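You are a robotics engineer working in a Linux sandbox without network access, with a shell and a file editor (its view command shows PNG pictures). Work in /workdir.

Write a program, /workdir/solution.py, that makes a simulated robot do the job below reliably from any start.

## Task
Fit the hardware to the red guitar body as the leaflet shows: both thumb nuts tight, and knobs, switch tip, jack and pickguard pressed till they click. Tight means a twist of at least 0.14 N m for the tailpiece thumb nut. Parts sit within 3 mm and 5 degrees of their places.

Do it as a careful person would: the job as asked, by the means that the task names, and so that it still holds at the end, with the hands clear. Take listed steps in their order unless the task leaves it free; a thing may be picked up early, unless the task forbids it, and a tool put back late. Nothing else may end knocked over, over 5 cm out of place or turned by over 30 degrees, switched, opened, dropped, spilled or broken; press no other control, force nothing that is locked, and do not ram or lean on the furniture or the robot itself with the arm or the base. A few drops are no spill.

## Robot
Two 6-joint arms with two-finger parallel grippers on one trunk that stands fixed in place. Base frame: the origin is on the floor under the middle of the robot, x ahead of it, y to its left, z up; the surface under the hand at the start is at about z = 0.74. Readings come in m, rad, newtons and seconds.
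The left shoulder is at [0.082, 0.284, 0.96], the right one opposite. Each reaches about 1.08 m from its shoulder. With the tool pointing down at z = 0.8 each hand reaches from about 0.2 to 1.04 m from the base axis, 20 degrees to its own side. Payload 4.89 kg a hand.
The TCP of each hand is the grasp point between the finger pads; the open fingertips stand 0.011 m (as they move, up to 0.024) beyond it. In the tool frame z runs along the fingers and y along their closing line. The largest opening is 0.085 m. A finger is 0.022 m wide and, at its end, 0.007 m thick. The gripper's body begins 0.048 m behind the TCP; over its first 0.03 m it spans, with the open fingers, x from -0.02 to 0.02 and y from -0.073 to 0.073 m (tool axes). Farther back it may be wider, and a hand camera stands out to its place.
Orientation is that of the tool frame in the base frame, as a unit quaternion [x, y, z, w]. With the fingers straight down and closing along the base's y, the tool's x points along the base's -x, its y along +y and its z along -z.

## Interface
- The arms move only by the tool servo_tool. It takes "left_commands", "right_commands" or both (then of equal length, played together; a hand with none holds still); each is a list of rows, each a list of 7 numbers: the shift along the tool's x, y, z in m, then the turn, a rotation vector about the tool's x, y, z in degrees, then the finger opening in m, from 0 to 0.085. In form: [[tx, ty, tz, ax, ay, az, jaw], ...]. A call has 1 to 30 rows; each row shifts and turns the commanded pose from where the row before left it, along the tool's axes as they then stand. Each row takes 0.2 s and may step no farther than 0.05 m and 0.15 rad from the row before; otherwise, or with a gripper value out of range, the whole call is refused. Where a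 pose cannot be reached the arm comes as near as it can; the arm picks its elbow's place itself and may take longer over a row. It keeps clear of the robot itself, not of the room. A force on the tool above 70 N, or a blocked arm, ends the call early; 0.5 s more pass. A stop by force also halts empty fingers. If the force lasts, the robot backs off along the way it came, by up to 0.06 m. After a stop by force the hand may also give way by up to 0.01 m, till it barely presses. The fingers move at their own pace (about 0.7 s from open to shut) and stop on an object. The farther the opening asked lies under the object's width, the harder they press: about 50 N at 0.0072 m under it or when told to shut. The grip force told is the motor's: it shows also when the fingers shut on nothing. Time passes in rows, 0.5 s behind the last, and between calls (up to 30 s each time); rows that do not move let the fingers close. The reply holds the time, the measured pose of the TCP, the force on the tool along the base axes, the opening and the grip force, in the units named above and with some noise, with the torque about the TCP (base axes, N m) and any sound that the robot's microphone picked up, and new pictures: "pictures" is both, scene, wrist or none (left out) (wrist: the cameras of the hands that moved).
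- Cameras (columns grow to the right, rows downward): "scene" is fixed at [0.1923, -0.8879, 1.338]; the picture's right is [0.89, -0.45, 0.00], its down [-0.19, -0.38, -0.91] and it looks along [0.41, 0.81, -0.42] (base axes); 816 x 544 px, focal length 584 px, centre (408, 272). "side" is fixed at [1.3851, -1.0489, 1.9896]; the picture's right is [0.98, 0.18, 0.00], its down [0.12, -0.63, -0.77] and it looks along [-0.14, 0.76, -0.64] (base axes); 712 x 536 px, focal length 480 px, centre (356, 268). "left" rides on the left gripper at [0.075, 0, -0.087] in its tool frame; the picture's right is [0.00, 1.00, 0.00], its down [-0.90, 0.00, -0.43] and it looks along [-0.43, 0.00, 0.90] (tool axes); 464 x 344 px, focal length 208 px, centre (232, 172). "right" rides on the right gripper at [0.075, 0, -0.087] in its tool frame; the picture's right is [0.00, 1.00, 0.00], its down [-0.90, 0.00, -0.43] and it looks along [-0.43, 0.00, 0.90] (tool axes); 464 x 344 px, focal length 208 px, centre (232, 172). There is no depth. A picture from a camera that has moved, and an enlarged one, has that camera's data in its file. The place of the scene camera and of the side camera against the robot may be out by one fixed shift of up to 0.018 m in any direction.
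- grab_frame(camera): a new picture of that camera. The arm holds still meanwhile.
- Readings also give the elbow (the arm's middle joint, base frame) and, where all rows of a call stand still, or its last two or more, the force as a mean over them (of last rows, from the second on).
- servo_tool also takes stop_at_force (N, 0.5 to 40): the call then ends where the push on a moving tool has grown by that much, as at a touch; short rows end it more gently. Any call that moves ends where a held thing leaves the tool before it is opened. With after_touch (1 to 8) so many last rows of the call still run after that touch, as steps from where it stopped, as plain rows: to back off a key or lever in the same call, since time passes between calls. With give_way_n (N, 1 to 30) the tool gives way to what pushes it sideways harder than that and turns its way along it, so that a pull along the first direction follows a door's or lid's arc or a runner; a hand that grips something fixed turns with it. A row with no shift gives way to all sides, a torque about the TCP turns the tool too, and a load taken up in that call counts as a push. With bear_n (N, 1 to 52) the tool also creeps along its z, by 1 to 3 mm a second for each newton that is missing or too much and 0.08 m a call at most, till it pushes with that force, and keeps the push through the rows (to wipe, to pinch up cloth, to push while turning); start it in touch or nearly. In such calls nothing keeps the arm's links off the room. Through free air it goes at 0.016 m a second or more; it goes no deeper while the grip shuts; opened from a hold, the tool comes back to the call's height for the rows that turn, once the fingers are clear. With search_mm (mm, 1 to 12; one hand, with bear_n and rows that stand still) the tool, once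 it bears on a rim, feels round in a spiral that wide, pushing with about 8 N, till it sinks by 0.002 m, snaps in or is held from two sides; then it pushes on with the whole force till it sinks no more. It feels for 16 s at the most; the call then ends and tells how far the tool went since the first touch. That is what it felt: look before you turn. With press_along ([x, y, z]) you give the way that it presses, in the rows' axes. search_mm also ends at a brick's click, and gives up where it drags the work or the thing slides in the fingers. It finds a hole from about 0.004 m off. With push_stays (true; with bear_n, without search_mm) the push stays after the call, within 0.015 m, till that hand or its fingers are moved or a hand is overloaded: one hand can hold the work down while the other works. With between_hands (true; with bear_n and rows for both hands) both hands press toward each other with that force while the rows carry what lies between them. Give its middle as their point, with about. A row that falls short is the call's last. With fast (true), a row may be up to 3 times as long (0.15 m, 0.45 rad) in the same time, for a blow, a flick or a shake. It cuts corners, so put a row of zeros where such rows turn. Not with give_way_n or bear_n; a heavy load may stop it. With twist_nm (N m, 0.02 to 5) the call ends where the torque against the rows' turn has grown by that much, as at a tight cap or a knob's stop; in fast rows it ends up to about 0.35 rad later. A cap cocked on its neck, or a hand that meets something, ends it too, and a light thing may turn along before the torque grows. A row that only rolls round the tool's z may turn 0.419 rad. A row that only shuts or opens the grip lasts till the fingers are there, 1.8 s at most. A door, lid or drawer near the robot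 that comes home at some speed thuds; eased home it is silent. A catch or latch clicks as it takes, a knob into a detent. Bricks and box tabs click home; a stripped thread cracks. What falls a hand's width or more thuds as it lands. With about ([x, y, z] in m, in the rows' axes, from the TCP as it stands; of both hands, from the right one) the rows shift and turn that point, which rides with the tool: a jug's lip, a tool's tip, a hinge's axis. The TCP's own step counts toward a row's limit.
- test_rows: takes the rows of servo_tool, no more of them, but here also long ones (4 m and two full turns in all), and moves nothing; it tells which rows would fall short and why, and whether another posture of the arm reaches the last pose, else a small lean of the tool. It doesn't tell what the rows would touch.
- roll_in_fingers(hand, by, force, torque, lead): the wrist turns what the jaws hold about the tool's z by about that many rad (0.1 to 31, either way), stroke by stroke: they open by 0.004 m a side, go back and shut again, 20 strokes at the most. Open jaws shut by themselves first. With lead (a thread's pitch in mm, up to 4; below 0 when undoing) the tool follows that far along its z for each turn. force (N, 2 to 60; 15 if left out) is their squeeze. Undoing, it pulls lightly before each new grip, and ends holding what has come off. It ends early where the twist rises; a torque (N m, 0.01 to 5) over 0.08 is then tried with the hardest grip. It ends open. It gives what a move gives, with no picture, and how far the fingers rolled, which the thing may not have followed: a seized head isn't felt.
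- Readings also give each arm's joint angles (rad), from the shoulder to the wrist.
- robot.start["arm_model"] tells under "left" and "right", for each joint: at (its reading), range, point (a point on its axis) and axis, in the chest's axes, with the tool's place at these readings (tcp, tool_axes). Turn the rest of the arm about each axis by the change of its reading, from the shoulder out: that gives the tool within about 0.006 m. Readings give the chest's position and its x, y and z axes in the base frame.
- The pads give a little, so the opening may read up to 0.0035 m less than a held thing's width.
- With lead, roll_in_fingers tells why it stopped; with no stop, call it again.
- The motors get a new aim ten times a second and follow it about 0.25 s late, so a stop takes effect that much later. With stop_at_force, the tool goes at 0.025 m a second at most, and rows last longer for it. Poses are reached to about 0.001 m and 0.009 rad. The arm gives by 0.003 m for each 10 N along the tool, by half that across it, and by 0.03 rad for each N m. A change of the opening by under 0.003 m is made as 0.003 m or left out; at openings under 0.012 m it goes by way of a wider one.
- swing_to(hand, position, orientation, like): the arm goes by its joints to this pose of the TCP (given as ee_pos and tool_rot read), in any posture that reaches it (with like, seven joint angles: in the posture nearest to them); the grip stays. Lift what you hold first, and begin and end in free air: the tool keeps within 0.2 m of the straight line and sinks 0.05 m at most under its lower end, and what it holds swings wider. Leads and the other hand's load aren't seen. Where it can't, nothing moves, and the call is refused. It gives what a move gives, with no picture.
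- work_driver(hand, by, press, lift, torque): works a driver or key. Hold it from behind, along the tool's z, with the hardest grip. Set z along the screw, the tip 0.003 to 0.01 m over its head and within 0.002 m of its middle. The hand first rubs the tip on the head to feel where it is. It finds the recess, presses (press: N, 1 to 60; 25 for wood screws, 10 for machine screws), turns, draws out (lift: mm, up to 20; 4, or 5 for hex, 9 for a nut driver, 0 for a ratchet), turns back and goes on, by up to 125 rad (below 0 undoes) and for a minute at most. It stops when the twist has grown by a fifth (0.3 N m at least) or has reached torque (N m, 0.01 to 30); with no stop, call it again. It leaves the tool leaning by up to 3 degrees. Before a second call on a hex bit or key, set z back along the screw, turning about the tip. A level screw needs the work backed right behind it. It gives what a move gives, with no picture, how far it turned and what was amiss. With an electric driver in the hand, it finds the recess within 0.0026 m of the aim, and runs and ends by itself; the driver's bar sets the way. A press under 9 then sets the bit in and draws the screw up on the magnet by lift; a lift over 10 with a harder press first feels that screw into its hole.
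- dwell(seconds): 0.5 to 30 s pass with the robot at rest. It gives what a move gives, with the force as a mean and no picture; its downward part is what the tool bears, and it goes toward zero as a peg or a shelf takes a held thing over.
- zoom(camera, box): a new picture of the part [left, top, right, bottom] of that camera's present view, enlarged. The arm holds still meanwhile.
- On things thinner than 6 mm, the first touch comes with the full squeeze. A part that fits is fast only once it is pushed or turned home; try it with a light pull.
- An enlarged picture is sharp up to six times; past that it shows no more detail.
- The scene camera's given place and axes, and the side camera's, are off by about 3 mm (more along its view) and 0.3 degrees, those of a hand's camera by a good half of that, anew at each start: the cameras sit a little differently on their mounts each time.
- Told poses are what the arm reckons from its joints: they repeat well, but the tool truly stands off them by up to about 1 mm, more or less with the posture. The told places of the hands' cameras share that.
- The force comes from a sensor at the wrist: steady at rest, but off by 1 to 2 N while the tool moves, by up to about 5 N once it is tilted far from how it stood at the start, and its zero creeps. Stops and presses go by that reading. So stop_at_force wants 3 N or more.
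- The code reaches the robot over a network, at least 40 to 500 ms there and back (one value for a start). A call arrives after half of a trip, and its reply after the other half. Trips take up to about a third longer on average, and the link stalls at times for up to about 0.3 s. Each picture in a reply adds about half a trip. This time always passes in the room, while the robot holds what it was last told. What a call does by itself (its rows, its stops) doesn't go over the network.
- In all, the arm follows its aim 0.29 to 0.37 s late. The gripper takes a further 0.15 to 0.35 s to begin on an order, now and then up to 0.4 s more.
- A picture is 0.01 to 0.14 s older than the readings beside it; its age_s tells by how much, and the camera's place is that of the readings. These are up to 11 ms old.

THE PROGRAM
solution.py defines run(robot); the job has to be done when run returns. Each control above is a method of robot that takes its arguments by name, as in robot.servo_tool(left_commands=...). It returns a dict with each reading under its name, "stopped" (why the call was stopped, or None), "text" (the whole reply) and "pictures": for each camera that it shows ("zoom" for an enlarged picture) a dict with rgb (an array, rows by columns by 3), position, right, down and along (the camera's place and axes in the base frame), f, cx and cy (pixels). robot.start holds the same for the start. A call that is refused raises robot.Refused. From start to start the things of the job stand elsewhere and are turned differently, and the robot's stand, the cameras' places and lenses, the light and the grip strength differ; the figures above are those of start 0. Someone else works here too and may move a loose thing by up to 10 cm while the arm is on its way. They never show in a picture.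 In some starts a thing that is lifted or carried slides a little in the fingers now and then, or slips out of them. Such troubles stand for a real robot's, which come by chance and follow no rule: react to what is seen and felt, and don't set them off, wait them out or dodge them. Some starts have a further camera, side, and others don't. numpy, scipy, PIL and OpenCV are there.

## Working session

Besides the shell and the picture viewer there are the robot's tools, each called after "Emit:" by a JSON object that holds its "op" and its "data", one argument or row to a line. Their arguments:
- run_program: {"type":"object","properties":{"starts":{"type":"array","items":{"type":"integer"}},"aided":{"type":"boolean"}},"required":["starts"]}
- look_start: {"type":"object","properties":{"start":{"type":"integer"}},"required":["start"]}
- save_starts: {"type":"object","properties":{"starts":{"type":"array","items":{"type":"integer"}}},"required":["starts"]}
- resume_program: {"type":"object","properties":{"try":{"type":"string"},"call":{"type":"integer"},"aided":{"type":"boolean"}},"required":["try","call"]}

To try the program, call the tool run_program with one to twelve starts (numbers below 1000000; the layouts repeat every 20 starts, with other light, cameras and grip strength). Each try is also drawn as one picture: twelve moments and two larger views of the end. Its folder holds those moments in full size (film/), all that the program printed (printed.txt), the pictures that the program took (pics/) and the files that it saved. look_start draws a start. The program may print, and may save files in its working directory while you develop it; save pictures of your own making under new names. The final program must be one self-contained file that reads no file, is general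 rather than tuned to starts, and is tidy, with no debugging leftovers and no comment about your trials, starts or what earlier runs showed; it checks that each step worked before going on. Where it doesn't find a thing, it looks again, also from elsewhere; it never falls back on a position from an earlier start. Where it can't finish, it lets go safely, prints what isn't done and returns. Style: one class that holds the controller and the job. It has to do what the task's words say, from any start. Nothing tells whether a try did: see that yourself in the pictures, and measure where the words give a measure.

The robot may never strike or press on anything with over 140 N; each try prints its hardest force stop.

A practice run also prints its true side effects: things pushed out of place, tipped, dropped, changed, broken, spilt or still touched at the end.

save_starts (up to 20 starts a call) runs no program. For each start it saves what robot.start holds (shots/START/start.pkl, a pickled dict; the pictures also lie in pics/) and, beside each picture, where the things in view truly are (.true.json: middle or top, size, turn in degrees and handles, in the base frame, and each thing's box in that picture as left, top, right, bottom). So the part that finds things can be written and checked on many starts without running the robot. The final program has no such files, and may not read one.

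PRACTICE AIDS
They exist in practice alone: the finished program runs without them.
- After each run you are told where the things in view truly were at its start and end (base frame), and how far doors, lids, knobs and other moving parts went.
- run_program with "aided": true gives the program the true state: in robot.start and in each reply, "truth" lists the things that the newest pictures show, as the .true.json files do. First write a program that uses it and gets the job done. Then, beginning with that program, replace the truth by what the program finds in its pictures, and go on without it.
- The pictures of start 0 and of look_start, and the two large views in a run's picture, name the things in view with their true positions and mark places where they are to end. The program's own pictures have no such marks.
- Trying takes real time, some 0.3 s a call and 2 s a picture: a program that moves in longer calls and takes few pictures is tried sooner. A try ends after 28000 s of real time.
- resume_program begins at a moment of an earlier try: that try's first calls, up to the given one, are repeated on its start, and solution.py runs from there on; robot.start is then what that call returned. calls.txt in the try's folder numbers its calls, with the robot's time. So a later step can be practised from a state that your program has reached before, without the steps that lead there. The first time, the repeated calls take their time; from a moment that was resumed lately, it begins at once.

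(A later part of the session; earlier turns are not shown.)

Emit:
{"op": "run_program", "data": {
  "starts": [431,441,444,446,456,452]
}}

```text
start 431: the program ran to its end; ended at 1937 s after 928 calls; force stops 0; side effects: none; picture: runs/037_start431/film.png
truly, at the start (base frame, m): cream bar pickup middle [0.81, 0.245, 0.761], turned -87.0 degrees; black bar pickup middle [0.89, 0.329, 0.759], turned 102.0 degrees; six-saddle bridge middle [0.599, 0.291, 0.755], turned 127.0 degrees; stop tailpiece middle [0.545, 0.177, 0.752], turned 150.0 degrees; control plate middle [0.853, -0.297, 0.764], turned -163.0 degrees; amber control knob middle [0.76, -0.265, 0.757], turned -90.0 degrees; amber control knob middle [0.76, -0.325, 0.757], turned -90.0 degrees; amber control knob middle [0.697, -0.377, 0.757], turned -10.0 degrees; tailpiece thumb nut middle [0.56, 0.401, 0.75], turned -2.0 degrees; tailpiece thumb nut middle [0.725, 0.304, 0.754], turned -105.0 degrees; switch tip middle [0.729, -0.3, 0.755], turned 87.0 degrees; output jack cup middle [0.544, -0.083, 0.753], turned 50.0 degrees; raised pickguard middle [0.557, -0.253, 0.754], turned -80.0 degrees; guitar work board middle [0.715, -0.01, 0.752], turned -90.0 degrees; half-size guitar body middle [0.734, -0.005, 0.779], turned -90.0 degrees; blue patch plug middle [0.805, 0.432, 0.747], turned -90.0 degrees
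truly, at the end (base frame, m): cream bar pickup middle [0.735, -0.085, 0.784], turned -90.0 degrees; black bar pickup middle [0.735, 0.005, 0.784], turned 90.0 degrees; six-saddle bridge middle [0.735, 0.045, 0.798], turned 90.0 degrees; stop tailpiece middle [0.736, 0.089, 0.795], turned 90.0 degrees; control plate middle [0.646, 0.07, 0.788], turned -90.0 degrees; amber control knob middle [0.646, 0.082, 0.799], turned -50.0 degrees; amber control knob middle [0.646, 0.049, 0.799], turned -41.0 degrees; amber control knob middle [0.646, 0.115, 0.799], turned 30.0 degrees; tailpiece thumb nut middle [0.694, 0.089, 0.806], turned -15.0 degrees; tailpiece thumb nut middle [0.776, 0.089, 0.806], turned -153.0 degrees; switch tip middle [0.646, 0.02, 0.803], turned 49.0 degrees; output jack cup middle [0.715, 0.143, 0.783], turned 75.0 degrees; raised pickguard middle [0.664, -0.074, 0.788], turned -90.0 degrees
Trying again: the fingers missed the pickguard.
Trying again: the pickguard does not sit right.
All the hardware is fitted.

start 441: the program ran to its end; ended at 765 s after 596 calls; force stops 0; side effects: none; picture: runs/037_start441/film.png
truly, at the start (base frame, m): cream bar pickup middle [0.772, 0.317, 0.761], turned -165.0 degrees; black bar pickup middle [0.924, 0.267, 0.752], turned 90.0 degrees; six-saddle bridge middle [0.549, -0.007, 0.754], turned -153.0 degrees; stop tailpiece middle [0.571, 0.372, 0.754], turned -79.0 degrees; control plate middle [0.83, -0.325, 0.764], turned -90.0 degrees; amber control knob middle [0.767, -0.296, 0.757], turned -40.0 degrees; amber control knob middle [0.963, -0.266, 0.748], turned -92.0 degrees; amber control knob middle [0.87, -0.421, 0.748], turned 171.0 degrees; tailpiece thumb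 nut middle [0.547, 0.128, 0.75], turned 13.0 degrees; tailpiece thumb nut middle [0.575, 0.319, 0.754], turned 119.0 degrees; switch tip middle [0.584, -0.145, 0.755], turned 92.0 degrees; output jack cup middle [0.721, -0.31, 0.762], turned 6.0 degrees; raised pickguard middle [0.619, -0.417, 0.753], turned 48.0 degrees; half-size guitar body middle [0.734, -0.005, 0.779], turned -90.0 degrees; guitar work board middle [0.715, -0.01, 0.752], turned -90.0 degrees
truly, at the end (base frame, m): cream bar pickup middle [0.779, 0.35, 0.791], turned -31.0 degrees; black bar pickup middle [0.735, 0.005, 0.784], turned 90.0 degrees; six-saddle bridge middle [0.549, -0.007, 0.754], turned -153.0 degrees; stop tailpiece middle [0.571, 0.372, 0.754], turned -79.0 degrees; control plate middle [0.83, -0.325, 0.764], turned -90.0 degrees; amber control knob middle [0.767, -0.296, 0.757], turned -40.0 degrees; amber control knob middle [0.963, -0.266, 0.748], turned -92.0 degrees; amber control knob middle [0.87, -0.421, 0.748], turned 171.0 degrees; tailpiece thumb nut middle [0.547, 0.128, 0.75], turned 13.0 degrees; tailpiece thumb nut middle [0.575, 0.319, 0.754], turned 119.0 degrees; switch tip middle [0.584, -0.143, 0.755], turned 73.0 degrees; output jack cup middle [0.721, -0.31, 0.762], turned 6.0 degrees; raised pickguard middle [0.619, -0.417, 0.753], turned 48.0 degrees
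Trying again: the right hand was stopped: stopped in row 8 (right hand): the arm was blocked (forearm on something outside); the commanded pose is now the measured one.
Trying again: the cream pickup is not to be seen in the other hand.
Trying again: the cream pickup is not where it was expected.
Trying again: no cream pickup is in sight.
Trying again: the cream pickup is not where it was expected.
Trying again: the cream pickup is not where it was expected.
Trying again: the cream pickup is not where it was expected.
Trying again: the cream pickup is not where it was expected.
Trying again: the cream pickup is not where it was expected.
Trying again: the cream pickup is not where it was expected.
Trying again: no cream pickup is in sight.
Trying again: the cream pickup is not on its seat.
Trying again: the cream pickup is not where it was expected.
Trying again: the cream pickup is not where it was expected.
Trying again: no cream pickup is in sight.
Trying again: no cream pickup is in sight.
Trying again: the cream pickup is not on its seat.
Trying again: the cream pickup is not where it was expected.
Trying again: the cream pickup is not where it was expected.
Trying again: no cream pickup is in sight.
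Trying again: no cream pickup is in sight.
Not fitted: cream pickup, bridge, tailpiece, thumb nut, thumb nut, jack, control plate, knob, knob, knob, switch tip, pickguard.

start 444: the program ran to its end; ended at 1623 s after 822 calls; force stops 0; side effects: none; picture: runs/037_start444/film.png
truly, at the start (base frame, m): cream bar pickup middle [0.895, 0.198, 0.752], turned -4.0 degrees; black bar pickup middle [0.884, 0.333, 0.76], turned -76.0 degrees; six-saddle bridge middle [0.75, 0.355, 0.755], turned 118.0 degrees; stop tailpiece middle [0.55, 0.348, 0.753], turned -40.0 degrees; control plate middle [0.83, -0.325, 0.764], turned -90.0 degrees; amber control knob middle [0.959, -0.273, 0.748], turned 177.0 degrees; amber control knob middle [0.771, -0.272, 0.757], turned 79.0 degrees; amber control knob middle [0.667, -0.423, 0.748], turned 84.0 degrees; tailpiece thumb nut middle [0.591, 0.282, 0.754], turned -89.0 degrees; tailpiece thumb nut middle [0.684, 0.355, 0.754], turned 83.0 degrees; switch tip middle [0.882, -0.399, 0.746], turned 92.0 degrees; output jack cup middle [0.709, -0.254, 0.762], turned 25.0 degrees; raised pickguard middle [0.552, -0.405, 0.749], turned -46.0 degrees; half-size guitar body middle [0.734, -0.005, 0.779], turned -90.0 degrees; guitar work board middle [0.715, -0.01, 0.752], turned -90.0 degrees; blue patch plug middle [0.805, 0.432, 0.747], turned -90.0 degrees
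truly, at the end (base frame, m): cream bar pickup middle [0.731, -0.08, 0.784], turned 92.0 degrees; black bar pickup middle [0.73, 0.009, 0.784], turned -89.0 degrees; six-saddle bridge middle [0.729, 0.05, 0.798], turned 91.0 degrees; stop tailpiece middle [0.729, 0.093, 0.795], turned -89.0 degrees; control plate middle [0.64, 0.073, 0.788], turned -89.0 degrees; amber control knob middle [0.64, 0.052, 0.799], turned -156.0 degrees; amber control knob middle [0.639, 0.085, 0.799], turned 128.0 degrees; amber control knob middle [0.638, 0.118, 0.799], turned -159.0 degrees; tailpiece thumb nut middle [0.769, 0.094, 0.806], turned -106.0 degrees; tailpiece thumb nut middle [0.687, 0.093, 0.806], turned 59.0 degrees; switch tip middle [0.641, 0.023, 0.803], turned 37.0 degrees; output jack cup middle [0.707, 0.147, 0.783], turned 76.0 degrees; raised pickguard middle [0.66, -0.071, 0.788], turned -89.0 degrees
All the hardware is fitted.

start 446: the program ran to its end; ended at 1752 s after 868 calls; force stops 0; side effects: none; picture: runs/037_start446/film.png
truly, at the start (base frame, m): cream bar pickup middle [0.821, 0.177, 0.761], turned -85.0 degrees; black bar pickup middle [0.885, 0.301, 0.759], turned 156.0 degrees; six-saddle bridge middle [0.56, 0.245, 0.755], turned -138.0 degrees; stop tailpiece middle [0.717, 0.324, 0.754], turned -116.0 degrees; control plate middle [0.85, -0.347, 0.764], turned -73.0 degrees; amber control knob middle [0.76, -0.315, 0.757], turned -90.0 degrees; amber control knob middle [0.968, -0.332, 0.748], turned 23.0 degrees; amber control knob middle [0.698, -0.381, 0.757], turned -169.0 degrees; tailpiece thumb nut middle [0.561, 0.312, 0.754], turned -173.0 degrees; tailpiece thumb nut middle [0.729, 0.211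, 0.754], turned 139.0 degrees; switch tip middle [0.714, -0.296, 0.755], turned -132.0 degrees; output jack cup middle [0.815, -0.48, 0.755], turned -59.0 degrees; raised pickguard middle [0.566, -0.143, 0.757], turned -83.0 degrees; blue patch plug middle [0.805, 0.382, 0.747], turned -90.0 degrees; half-size guitar body middle [0.734, -0.055, 0.779], turned -90.0 degrees; guitar work board middle [0.715, -0.06, 0.752], turned -90.0 degrees
truly, at the end (base frame, m): cream bar pickup middle [0.735, -0.135, 0.784], turned -90.0 degrees; black bar pickup middle [0.735, -0.045, 0.784], turned 90.0 degrees; six-saddle bridge middle [0.734, -0.005, 0.798], turned -90.0 degrees; stop tailpiece middle [0.734, 0.038, 0.795], turned -90.0 degrees; control plate middle [0.645, 0.019, 0.788], turned -90.0 degrees; amber control knob middle [0.645, 0.064, 0.799], turned -56.0 degrees; amber control knob middle [0.645, -0.002, 0.799], turned 37.0 degrees; amber control knob middle [0.645, 0.031, 0.799], turned -52.0 degrees; tailpiece thumb nut middle [0.775, 0.039, 0.806], turned 162.0 degrees; tailpiece thumb nut middle [0.693, 0.039, 0.806], turned 116.0 degrees; switch tip middle [0.646, -0.031, 0.803], turned -4.0 degrees; output jack cup middle [0.713, 0.093, 0.783], turned -105.0 degrees; raised pickguard middle [0.664, -0.124, 0.788], turned -89.0 degrees
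Trying again: the black pickup is no longer where it was.
Trying again: the black pickup is not where it was expected.
All the hardware is fitted.

start 456: the program ran to its end; ended at 1749 s after 919 calls; force stops 0; side effects: none; picture: runs/037_start456/film.png
truly, at the start (base frame, m): cream bar pickup middle [0.86, 0.345, 0.761], turned -87.0 degrees; black bar pickup middle [0.921, 0.422, 0.761], turned 81.0 degrees; six-saddle bridge middle [0.625, 0.406, 0.755], turned 102.0 degrees; stop tailpiece middle [0.886, 0.489, 0.754], turned -103.0 degrees; control plate middle [0.88, -0.225, 0.764], turned -90.0 degrees; amber control knob middle [0.968, -0.185, 0.748], turned -82.0 degrees; amber control knob middle [0.81, -0.225, 0.757], turned -90.0 degrees; amber control knob middle [0.767, -0.229, 0.757], turned -6.0 degrees; tailpiece thumb nut middle [0.787, 0.33, 0.754], turned 69.0 degrees; tailpiece thumb nut middle [0.72, 0.351, 0.754], turned 107.0 degrees; switch tip middle [0.689, -0.261, 0.755], turned -36.0 degrees; output jack cup middle [0.593, -0.145, 0.753], turned -126.0 degrees; raised pickguard middle [0.613, -0.245, 0.758], turned 78.0 degrees; blue patch plug middle [0.855, 0.532, 0.747], turned -90.0 degrees; blue patch plug middle [0.855, 0.574, 0.747], turned -90.0 degrees; red patch plug middle [0.855, 0.616, 0.747], turned -90.0 degrees
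truly, at the end (base frame, m): cream bar pickup middle [0.785, 0.015, 0.784], turned -90.0 degrees; black bar pickup middle [0.785, 0.105, 0.784], turned 90.0 degrees; six-saddle bridge middle [0.784, 0.145, 0.798], turned 90.0 degrees; stop tailpiece middle [0.784, 0.188, 0.795], turned -90.0 degrees; control plate middle [0.695, 0.169, 0.788], turned -90.0 degrees; amber control knob middle [0.695, 0.148, 0.799], turned 94.0 degrees; amber control knob middle [0.695, 0.214, 0.799], turned -66.0 degrees; amber control knob middle [0.695, 0.182, 0.799], turned 79.0 degrees; tailpiece thumb nut middle [0.743, 0.189, 0.806], turned 101.0 degrees; tailpiece thumb nut middle [0.825, 0.189, 0.806], turned 84.0 degrees; switch tip middle [0.695, 0.119, 0.803], turned -112.0 degrees; output jack cup middle [0.764, 0.243, 0.783], turned -165.0 degrees; raised pickguard middle [0.714, 0.026, 0.788], turned -90.0 degrees
Trying again: the knob is no longer where it was.
Trying again: the knob is not where it was expected.
Trying again: the right hand was stopped: stopped in row 9 (right hand): the held thing left the tool; the commanded pose is now the measured one.
All the hardware is fitted.

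start 452: the program ran to its end; ended at 2062 s after 855 calls; force stops 0; side effects: none; picture: runs/037_start452/film.png
truly, at the start (base frame, m): cream bar pickup middle [0.844, 0.28, 0.761], turned 92.0 degrees; black bar pickup middle [0.846, 0.36, 0.761], turned 23.0 degrees; six-saddle bridge middle [0.582, 0.141, 0.755], turned -1.0 degrees; stop tailpiece middle [0.685, 0.262, 0.754], turned 136.0 degrees; control plate middle [0.906, -0.33, 0.761], turned 133.0 degrees; amber control knob middle [0.76, -0.265, 0.757], turned -90.0 degrees; amber control knob middle [0.798, -0.295, 0.757], turned 155.0 degrees; amber control knob middle [0.692, -0.232, 0.757], turned 36.0 degrees; tailpiece thumb nut middle [0.605, 0.318, 0.754], turned 87.0 degrees; tailpiece thumb nut middle [0.758, 0.372, 0.754], turned 47.0 degrees; switch tip middle [0.841, -0.426, 0.746], turned -82.0 degrees; output jack cup middle [0.564, -0.253, 0.762], turned 64.0 degrees; raised pickguard middle [0.59, -0.378, 0.757], turned -54.0 degrees; yellow patch plug middle [0.805, -0.452, 0.747], turned -90.0 degrees; yellow patch plug middle [0.805, -0.494, 0.747], turned -90.0 degrees; guitar work board middle [0.715, -0.01, 0.752], turned -90.0 degrees
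truly, at the end (base frame, m): cream bar pickup middle [0.735, -0.085, 0.784], turned 90.0 degrees; black bar pickup middle [0.735, 0.005, 0.784], turned 90.0 degrees; six-saddle bridge middle [0.735, 0.045, 0.798], turned 90.0 degrees; stop tailpiece middle [0.735, 0.089, 0.795], turned 90.0 degrees; control plate middle [0.645, 0.07, 0.788], turned -90.0 degrees; amber control knob middle [0.645, 0.115, 0.799], turned -65.0 degrees; amber control knob middle [0.645, 0.082, 0.799], turned -150.0 degrees; amber control knob middle [0.645, 0.049, 0.799], turned 73.0 degrees; tailpiece thumb nut middle [0.775, 0.09, 0.806], turned 57.0 degrees; tailpiece thumb nut middle [0.693, 0.09, 0.806], turned 14.0 degrees; switch tip middle [0.645, 0.02, 0.803], turned 110.0 degrees; output jack cup middle [0.714, 0.144, 0.783], turned 75.0 degrees; raised pickguard middle [0.664, -0.073, 0.788], turned -89.0 degrees
All the hardware is fitted.
```

View /workdir/runs/037_start441/film.png

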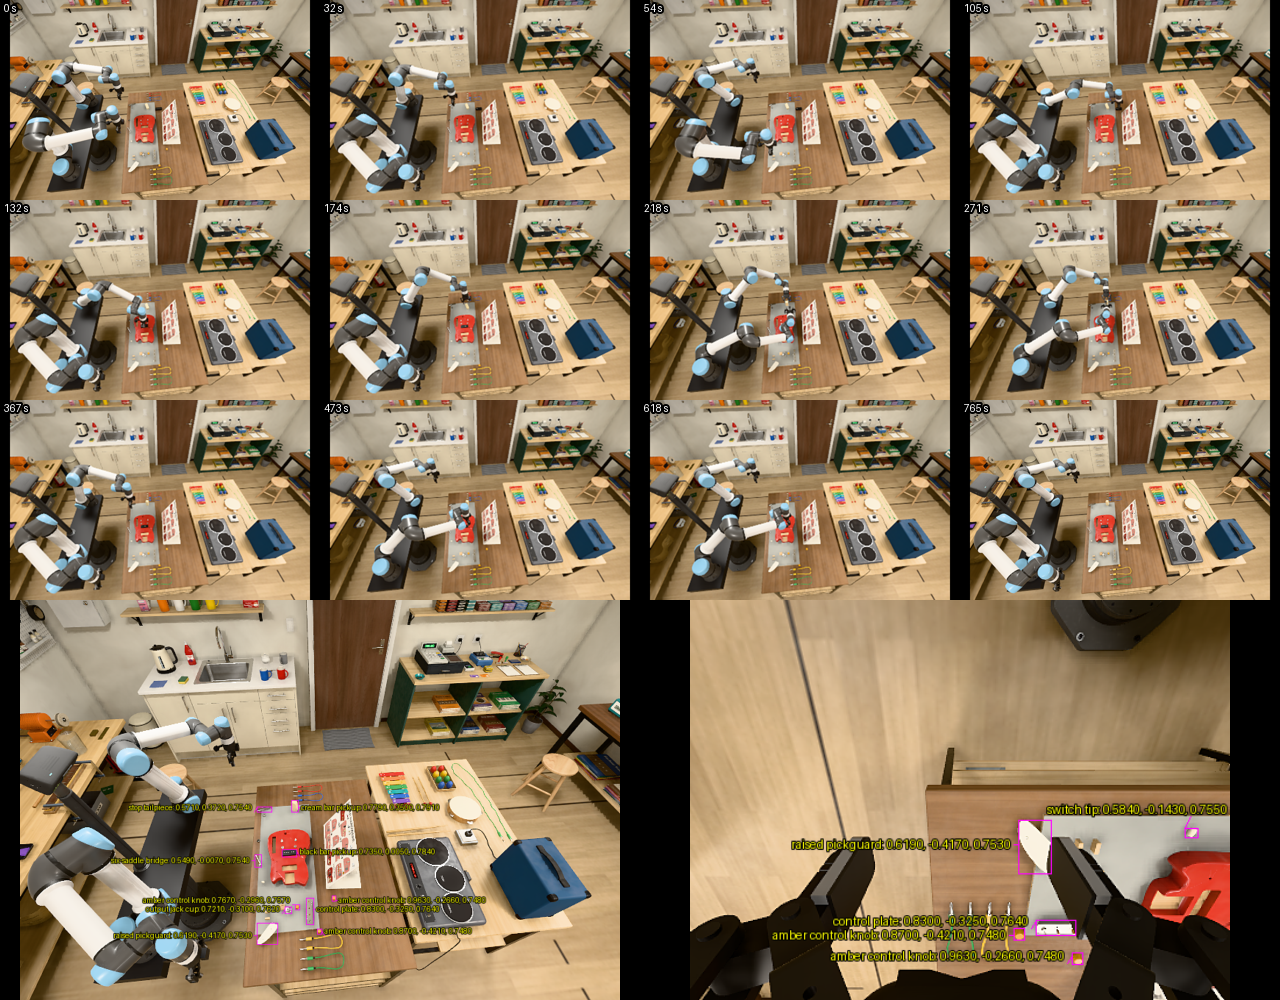

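```bash
cd /workdir && cmp solution.py dev/final_v2.py && echo same; cat runs/037_start441/printed.txt | head -40; sed -n 1,260p runs/037_start441/calls.txt | cut -c1-220
```

```text
same
Trying again: the right hand was stopped: stopped in row 8 (right hand): the arm was blocked (forearm on something outside); the commanded pose is now the measured one.
Trying again: the cream pickup is not to be seen in the other hand.
Trying again: the cream pickup is not where it was expected.
Trying again: no cream pickup is in sight.
Trying again: the cream pickup is not where it was expected.
Trying again: the cream pickup is not where it was expected.
Trying again: the cream pickup is not where it was expected.
Trying again: the cream pickup is not where it was expected.
Trying again: the cream pickup is not where it was expected.
Trying again: the cream pickup is not where it was expected.
Trying again: no cream pickup is in sight.
Trying again: the cream pickup is not on its seat.
Trying again: the cream pickup is not where it was expected.
Trying again: the cream pickup is not where it was expected.
Trying again: no cream pickup is in sight.
Trying again: no cream pickup is in sight.
Trying again: the cream pickup is not on its seat.
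Trying again: the cream pickup is not where it was expected.
Trying again: the cream pickup is not where it was expected.
Trying again: no cream pickup is in sight.
Trying again: no cream pickup is in sight.
Not fitted: cream pickup, bridge, tailpiece, thumb nut, thumb nut, jack, control plate, knob, knob, knob, switch tip, pickguard.
1 12.1 s servo_tool
2 12.2 s zoom
3 12.3 s zoom
4 18.6 s zoom
5 20.5 s servo_tool
6 20.6 s zoom
7 20.7 s zoom
8 25.9 s zoom
9 30.4 s servo_tool
10 32.1 s servo_tool
11 32.1 s zoom
12 32.3 s zoom
13 32.4 s zoom
14 32.5 s zoom
15 32.6 s zoom
16 32.8 s zoom
17 34.5 s servo_tool
18 34.6 s zoom
19 34.7 s zoom
20 34.8 s zoom
21 34.9 s zoom
22 35.0 s zoom
23 35.1 s zoom
24 37.1 s servo_tool
25 37.1 s zoom
26 37.3 s zoom
27 37.4 s zoom
28 37.5 s zoom
29 37.6 s zoom
30 37.8 s zoom
31 39.5 s servo_tool
32 39.6 s zoom
33 39.7 s zoom
34 39.9 s zoom
35 40.0 s zoom
36 40.1 s zoom
37 40.2 s zoom
38 42.9 s servo_tool
39 46.2 s servo_tool
40 46.3 s zoom
41 46.5 s zoom
42 46.6 s zoom
43 46.7 s zoom
44 46.9 s zoom
45 47.0 s zoom
46 48.7 s servo_tool
47 48.8 s zoom
48 48.9 s zoom
49 49.0 s zoom
50 49.1 s zoom
51 49.3 s zoom
52 49.4 s zoom
53 51.3 s servo_tool
54 51.4 s zoom
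55 51.6 s zoom
56 51.7 s zoom
57 51.8 s zoom
58 51.9 s zoom
59 52.0 s zoom
60 53.8 s servo_tool
61 53.9 s zoom
62 54.0 s zoom
63 54.1 s zoom
64 54.2 s zoom
65 54.3 s zoom
66 54.4 s zoom
67 87.1 s servo_tool
68 91.5 s servo_tool
69 91.6 s zoom
70 93.7 s servo_tool
71 93.8 s zoom
72 96.0 s servo_tool
73 96.1 s zoom
74 99.1 s servo_tool
75 100.2 s servo_tool
76 100.3 s zoom
77 102.0 s servo_tool
78 103.5 s servo_tool
79 105.0 s servo_tool
80 106.4 s servo_tool
81 110.3 s servo_tool
82 111.8 s servo_tool
83 113.3 s servo_tool
84 114.7 s servo_tool
85 116.2 s servo_tool
86 118.1 s servo_tool
87 120.8 s servo_tool
88 120.9 s zoom
89 124.5 s servo_tool
90 126.0 s servo_tool
91 127.5 s servo_tool
92 129.0 s servo_tool
93 130.4 s servo_tool
94 130.5 s zoom
95 130.7 s zoom
96 130.8 s zoom
97 132.4 s servo_tool
98 133.9 s servo_tool
99 135.3 s servo_tool
100 136.8 s servo_tool
101 141.6 s servo_tool
102 143.1 s servo_tool
103 144.7 s servo_tool
104 146.9 s servo_tool
105 146.9 s zoom
106 147.1 s zoom
107 149.2 s servo_tool
108 149.3 s zoom
109 149.4 s zoom
110 151.6 s servo_tool
111 151.7 s zoom
112 151.8 s zoom
113 156.9 s servo_tool
114 156.9 s zoom
115 158.7 s servo_tool
116 158.8 s zoom
117 160.5 s servo_tool
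118 160.6 s zoom
119 173.7 s servo_tool
120 174.8 s servo_tool
121 174.9 s zoom
122 176.6 s servo_tool
123 178.1 s servo_tool
124 179.6 s servo_tool
125 181.1 s servo_tool
126 184.9 s servo_tool
127 186.4 s servo_tool
128 187.9 s servo_tool
129 189.3 s servo_tool
130 190.8 s servo_tool
131 192.7 s servo_tool
132 195.4 s servo_tool
133 195.5 s zoom
134 203.6 s servo_tool
135 206.1 s servo_tool
136 208.0 s servo_tool
137 208.1 s zoom
138 215.3 s servo_tool
139 217.7 s servo_tool
140 219.2 s servo_tool
141 220.7 s servo_tool
142 222.1 s servo_tool
143 222.2 s zoom
144 225.0 s servo_tool
145 226.5 s servo_tool
146 228.0 s servo_tool
147 229.5 s servo_tool
148 229.5 s zoom
149 231.7 s servo_tool
150 233.2 s servo_tool
151 239.3 s servo_tool
152 240.6 s servo_tool
153 242.6 s servo_tool
154 244.6 s servo_tool
155 246.2 s servo_tool
156 246.3 s zoom
157 253.4 s servo_tool
158 255.7 s servo_tool
159 257.2 s servo_tool
160 258.6 s servo_tool
161 260.1 s servo_tool
162 260.2 s zoom
163 263.3 s servo_tool
164 264.7 s servo_tool
165 266.2 s servo_tool
166 267.7 s servo_tool
167 267.8 s zoom
168 270.5 s servo_tool
169 272.0 s servo_tool
170 273.5 s servo_tool
171 275.2 s servo_tool
172 275.2 s zoom
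173 279.3 s servo_tool
174 285.2 s servo_tool
175 286.5 s servo_tool
176 288.6 s servo_tool
177 291.0 s servo_tool
178 293.1 s servo_tool
179 294.5 s servo_tool
180 296.0 s servo_tool
181 297.5 s servo_tool
182 299.0 s servo_tool
183 299.1 s zoom
184 302.8 s servo_tool
185 304.5 s servo_tool
186 306.2 s servo_tool
187 311.1 s servo_tool
188 311.2 s zoom
189 312.9 s servo_tool
190 313.0 s zoom
191 314.9 s servo_tool
192 315.0 s zoom
193 317.8 s servo_tool
194 317.9 s zoom
195 319.6 s servo_tool
196 319.7 s zoom
197 321.5 s servo_tool
198 321.6 s zoom
199 327.8 s servo_tool
200 327.9 s zoom
201 328.0 s zoom
202 328.1 s zoom
203 328.3 s zoom
204 328.4 s zoom
205 328.5 s zoom
206 330.2 s servo_tool
207 330.3 s zoom
208 330.4 s zoom
209 330.6 s zoom
210 330.7 s zoom
211 330.8 s zoom
212 330.9 s zoom
213 332.9 s servo_tool
214 332.9 s zoom
215 333.1 s zoom
216 333.2 s zoom
217 333.3 s zoom
218 333.4 s zoom
219 333.6 s zoom
220 335.3 s servo_tool
221 335.4 s zoom
222 335.5 s zoom
223 335.6 s zoom
224 335.7 s zoom
225 335.9 s zoom
226 336.0 s zoom
227 366.8 s servo_tool
228 366.8 s zoom
229 367.0 s zoom
230 367.1 s zoom
231 367.2 s zoom
232 367.3 s zoom
233 367.4 s zoom
234 369.2 s servo_tool
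235 369.3 s zoom
236 369.4 s zoom
237 369.5 s zoom
238 369.7 s zoom
239 369.8 s zoom
240 369.9 s zoom
241 371.9 s servo_tool
242 371.9 s zoom
243 372.1 s zoom
244 372.2 s zoom
245 372.3 s zoom
246 372.5 s zoom
247 372.6 s zoom
248 374.3 s servo_tool
249 374.4 s zoom
250 374.5 s zoom
251 374.6 s zoom
252 374.8 s zoom
253 374.9 s zoom
254 375.0 s zoom
255 378.0 s servo_tool
256 381.3 s servo_tool
257 381.4 s zoom
258 381.5 s zoom
259 381.6 s zoom
260 381.7 s zoom
```

```bash
cd /workdir && cat /tmp/sh.py; python3 /tmp/sh.py 037_start441 5 0.55 z114 z116 z118 z121 z133 z137 z143 z148 z156 z162 z167 z172 z183 z188 z190 z192 z194 z196 z198 z200; ls view
```

```text
import sys,glob; sys.path.insert(0,'/workdir/dev')
from vis import *
run=sys.argv[1]; cols=int(sys.argv[2]); sc=float(sys.argv[3]); ims=[];lab=[]
d=glob.glob('/workdir/runs/'+run+'*')[0]
zooms=[int(l.split()[0]) for l in open(d+'/calls.txt') if l.split()[-1]=='zoom']
import os
files=dict(zip(zooms,sorted(glob.glob(d+'/pics/*_zoom.png'),key=lambda f:int(os.path.basename(f).split('_')[0]))))
for a in sys.argv[4:]:
    if a[0]=='z': f=files[max(z for z in zooms if z<=int(a[1:]))]
    else: f=glob.glob(d+'/o%04d*'%int(a))[0]
    im=cv2.imread(f)[...,::-1]; ims.append(cv2.resize(im,(696,516),interpolation=cv2.INTER_CUBIC)); lab.append(a)
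sheet(ims,cols,'/workdir/view/a.png',sc,lab)
a.png
b.png
c.png
cal.png
leaf.png
o.png
```

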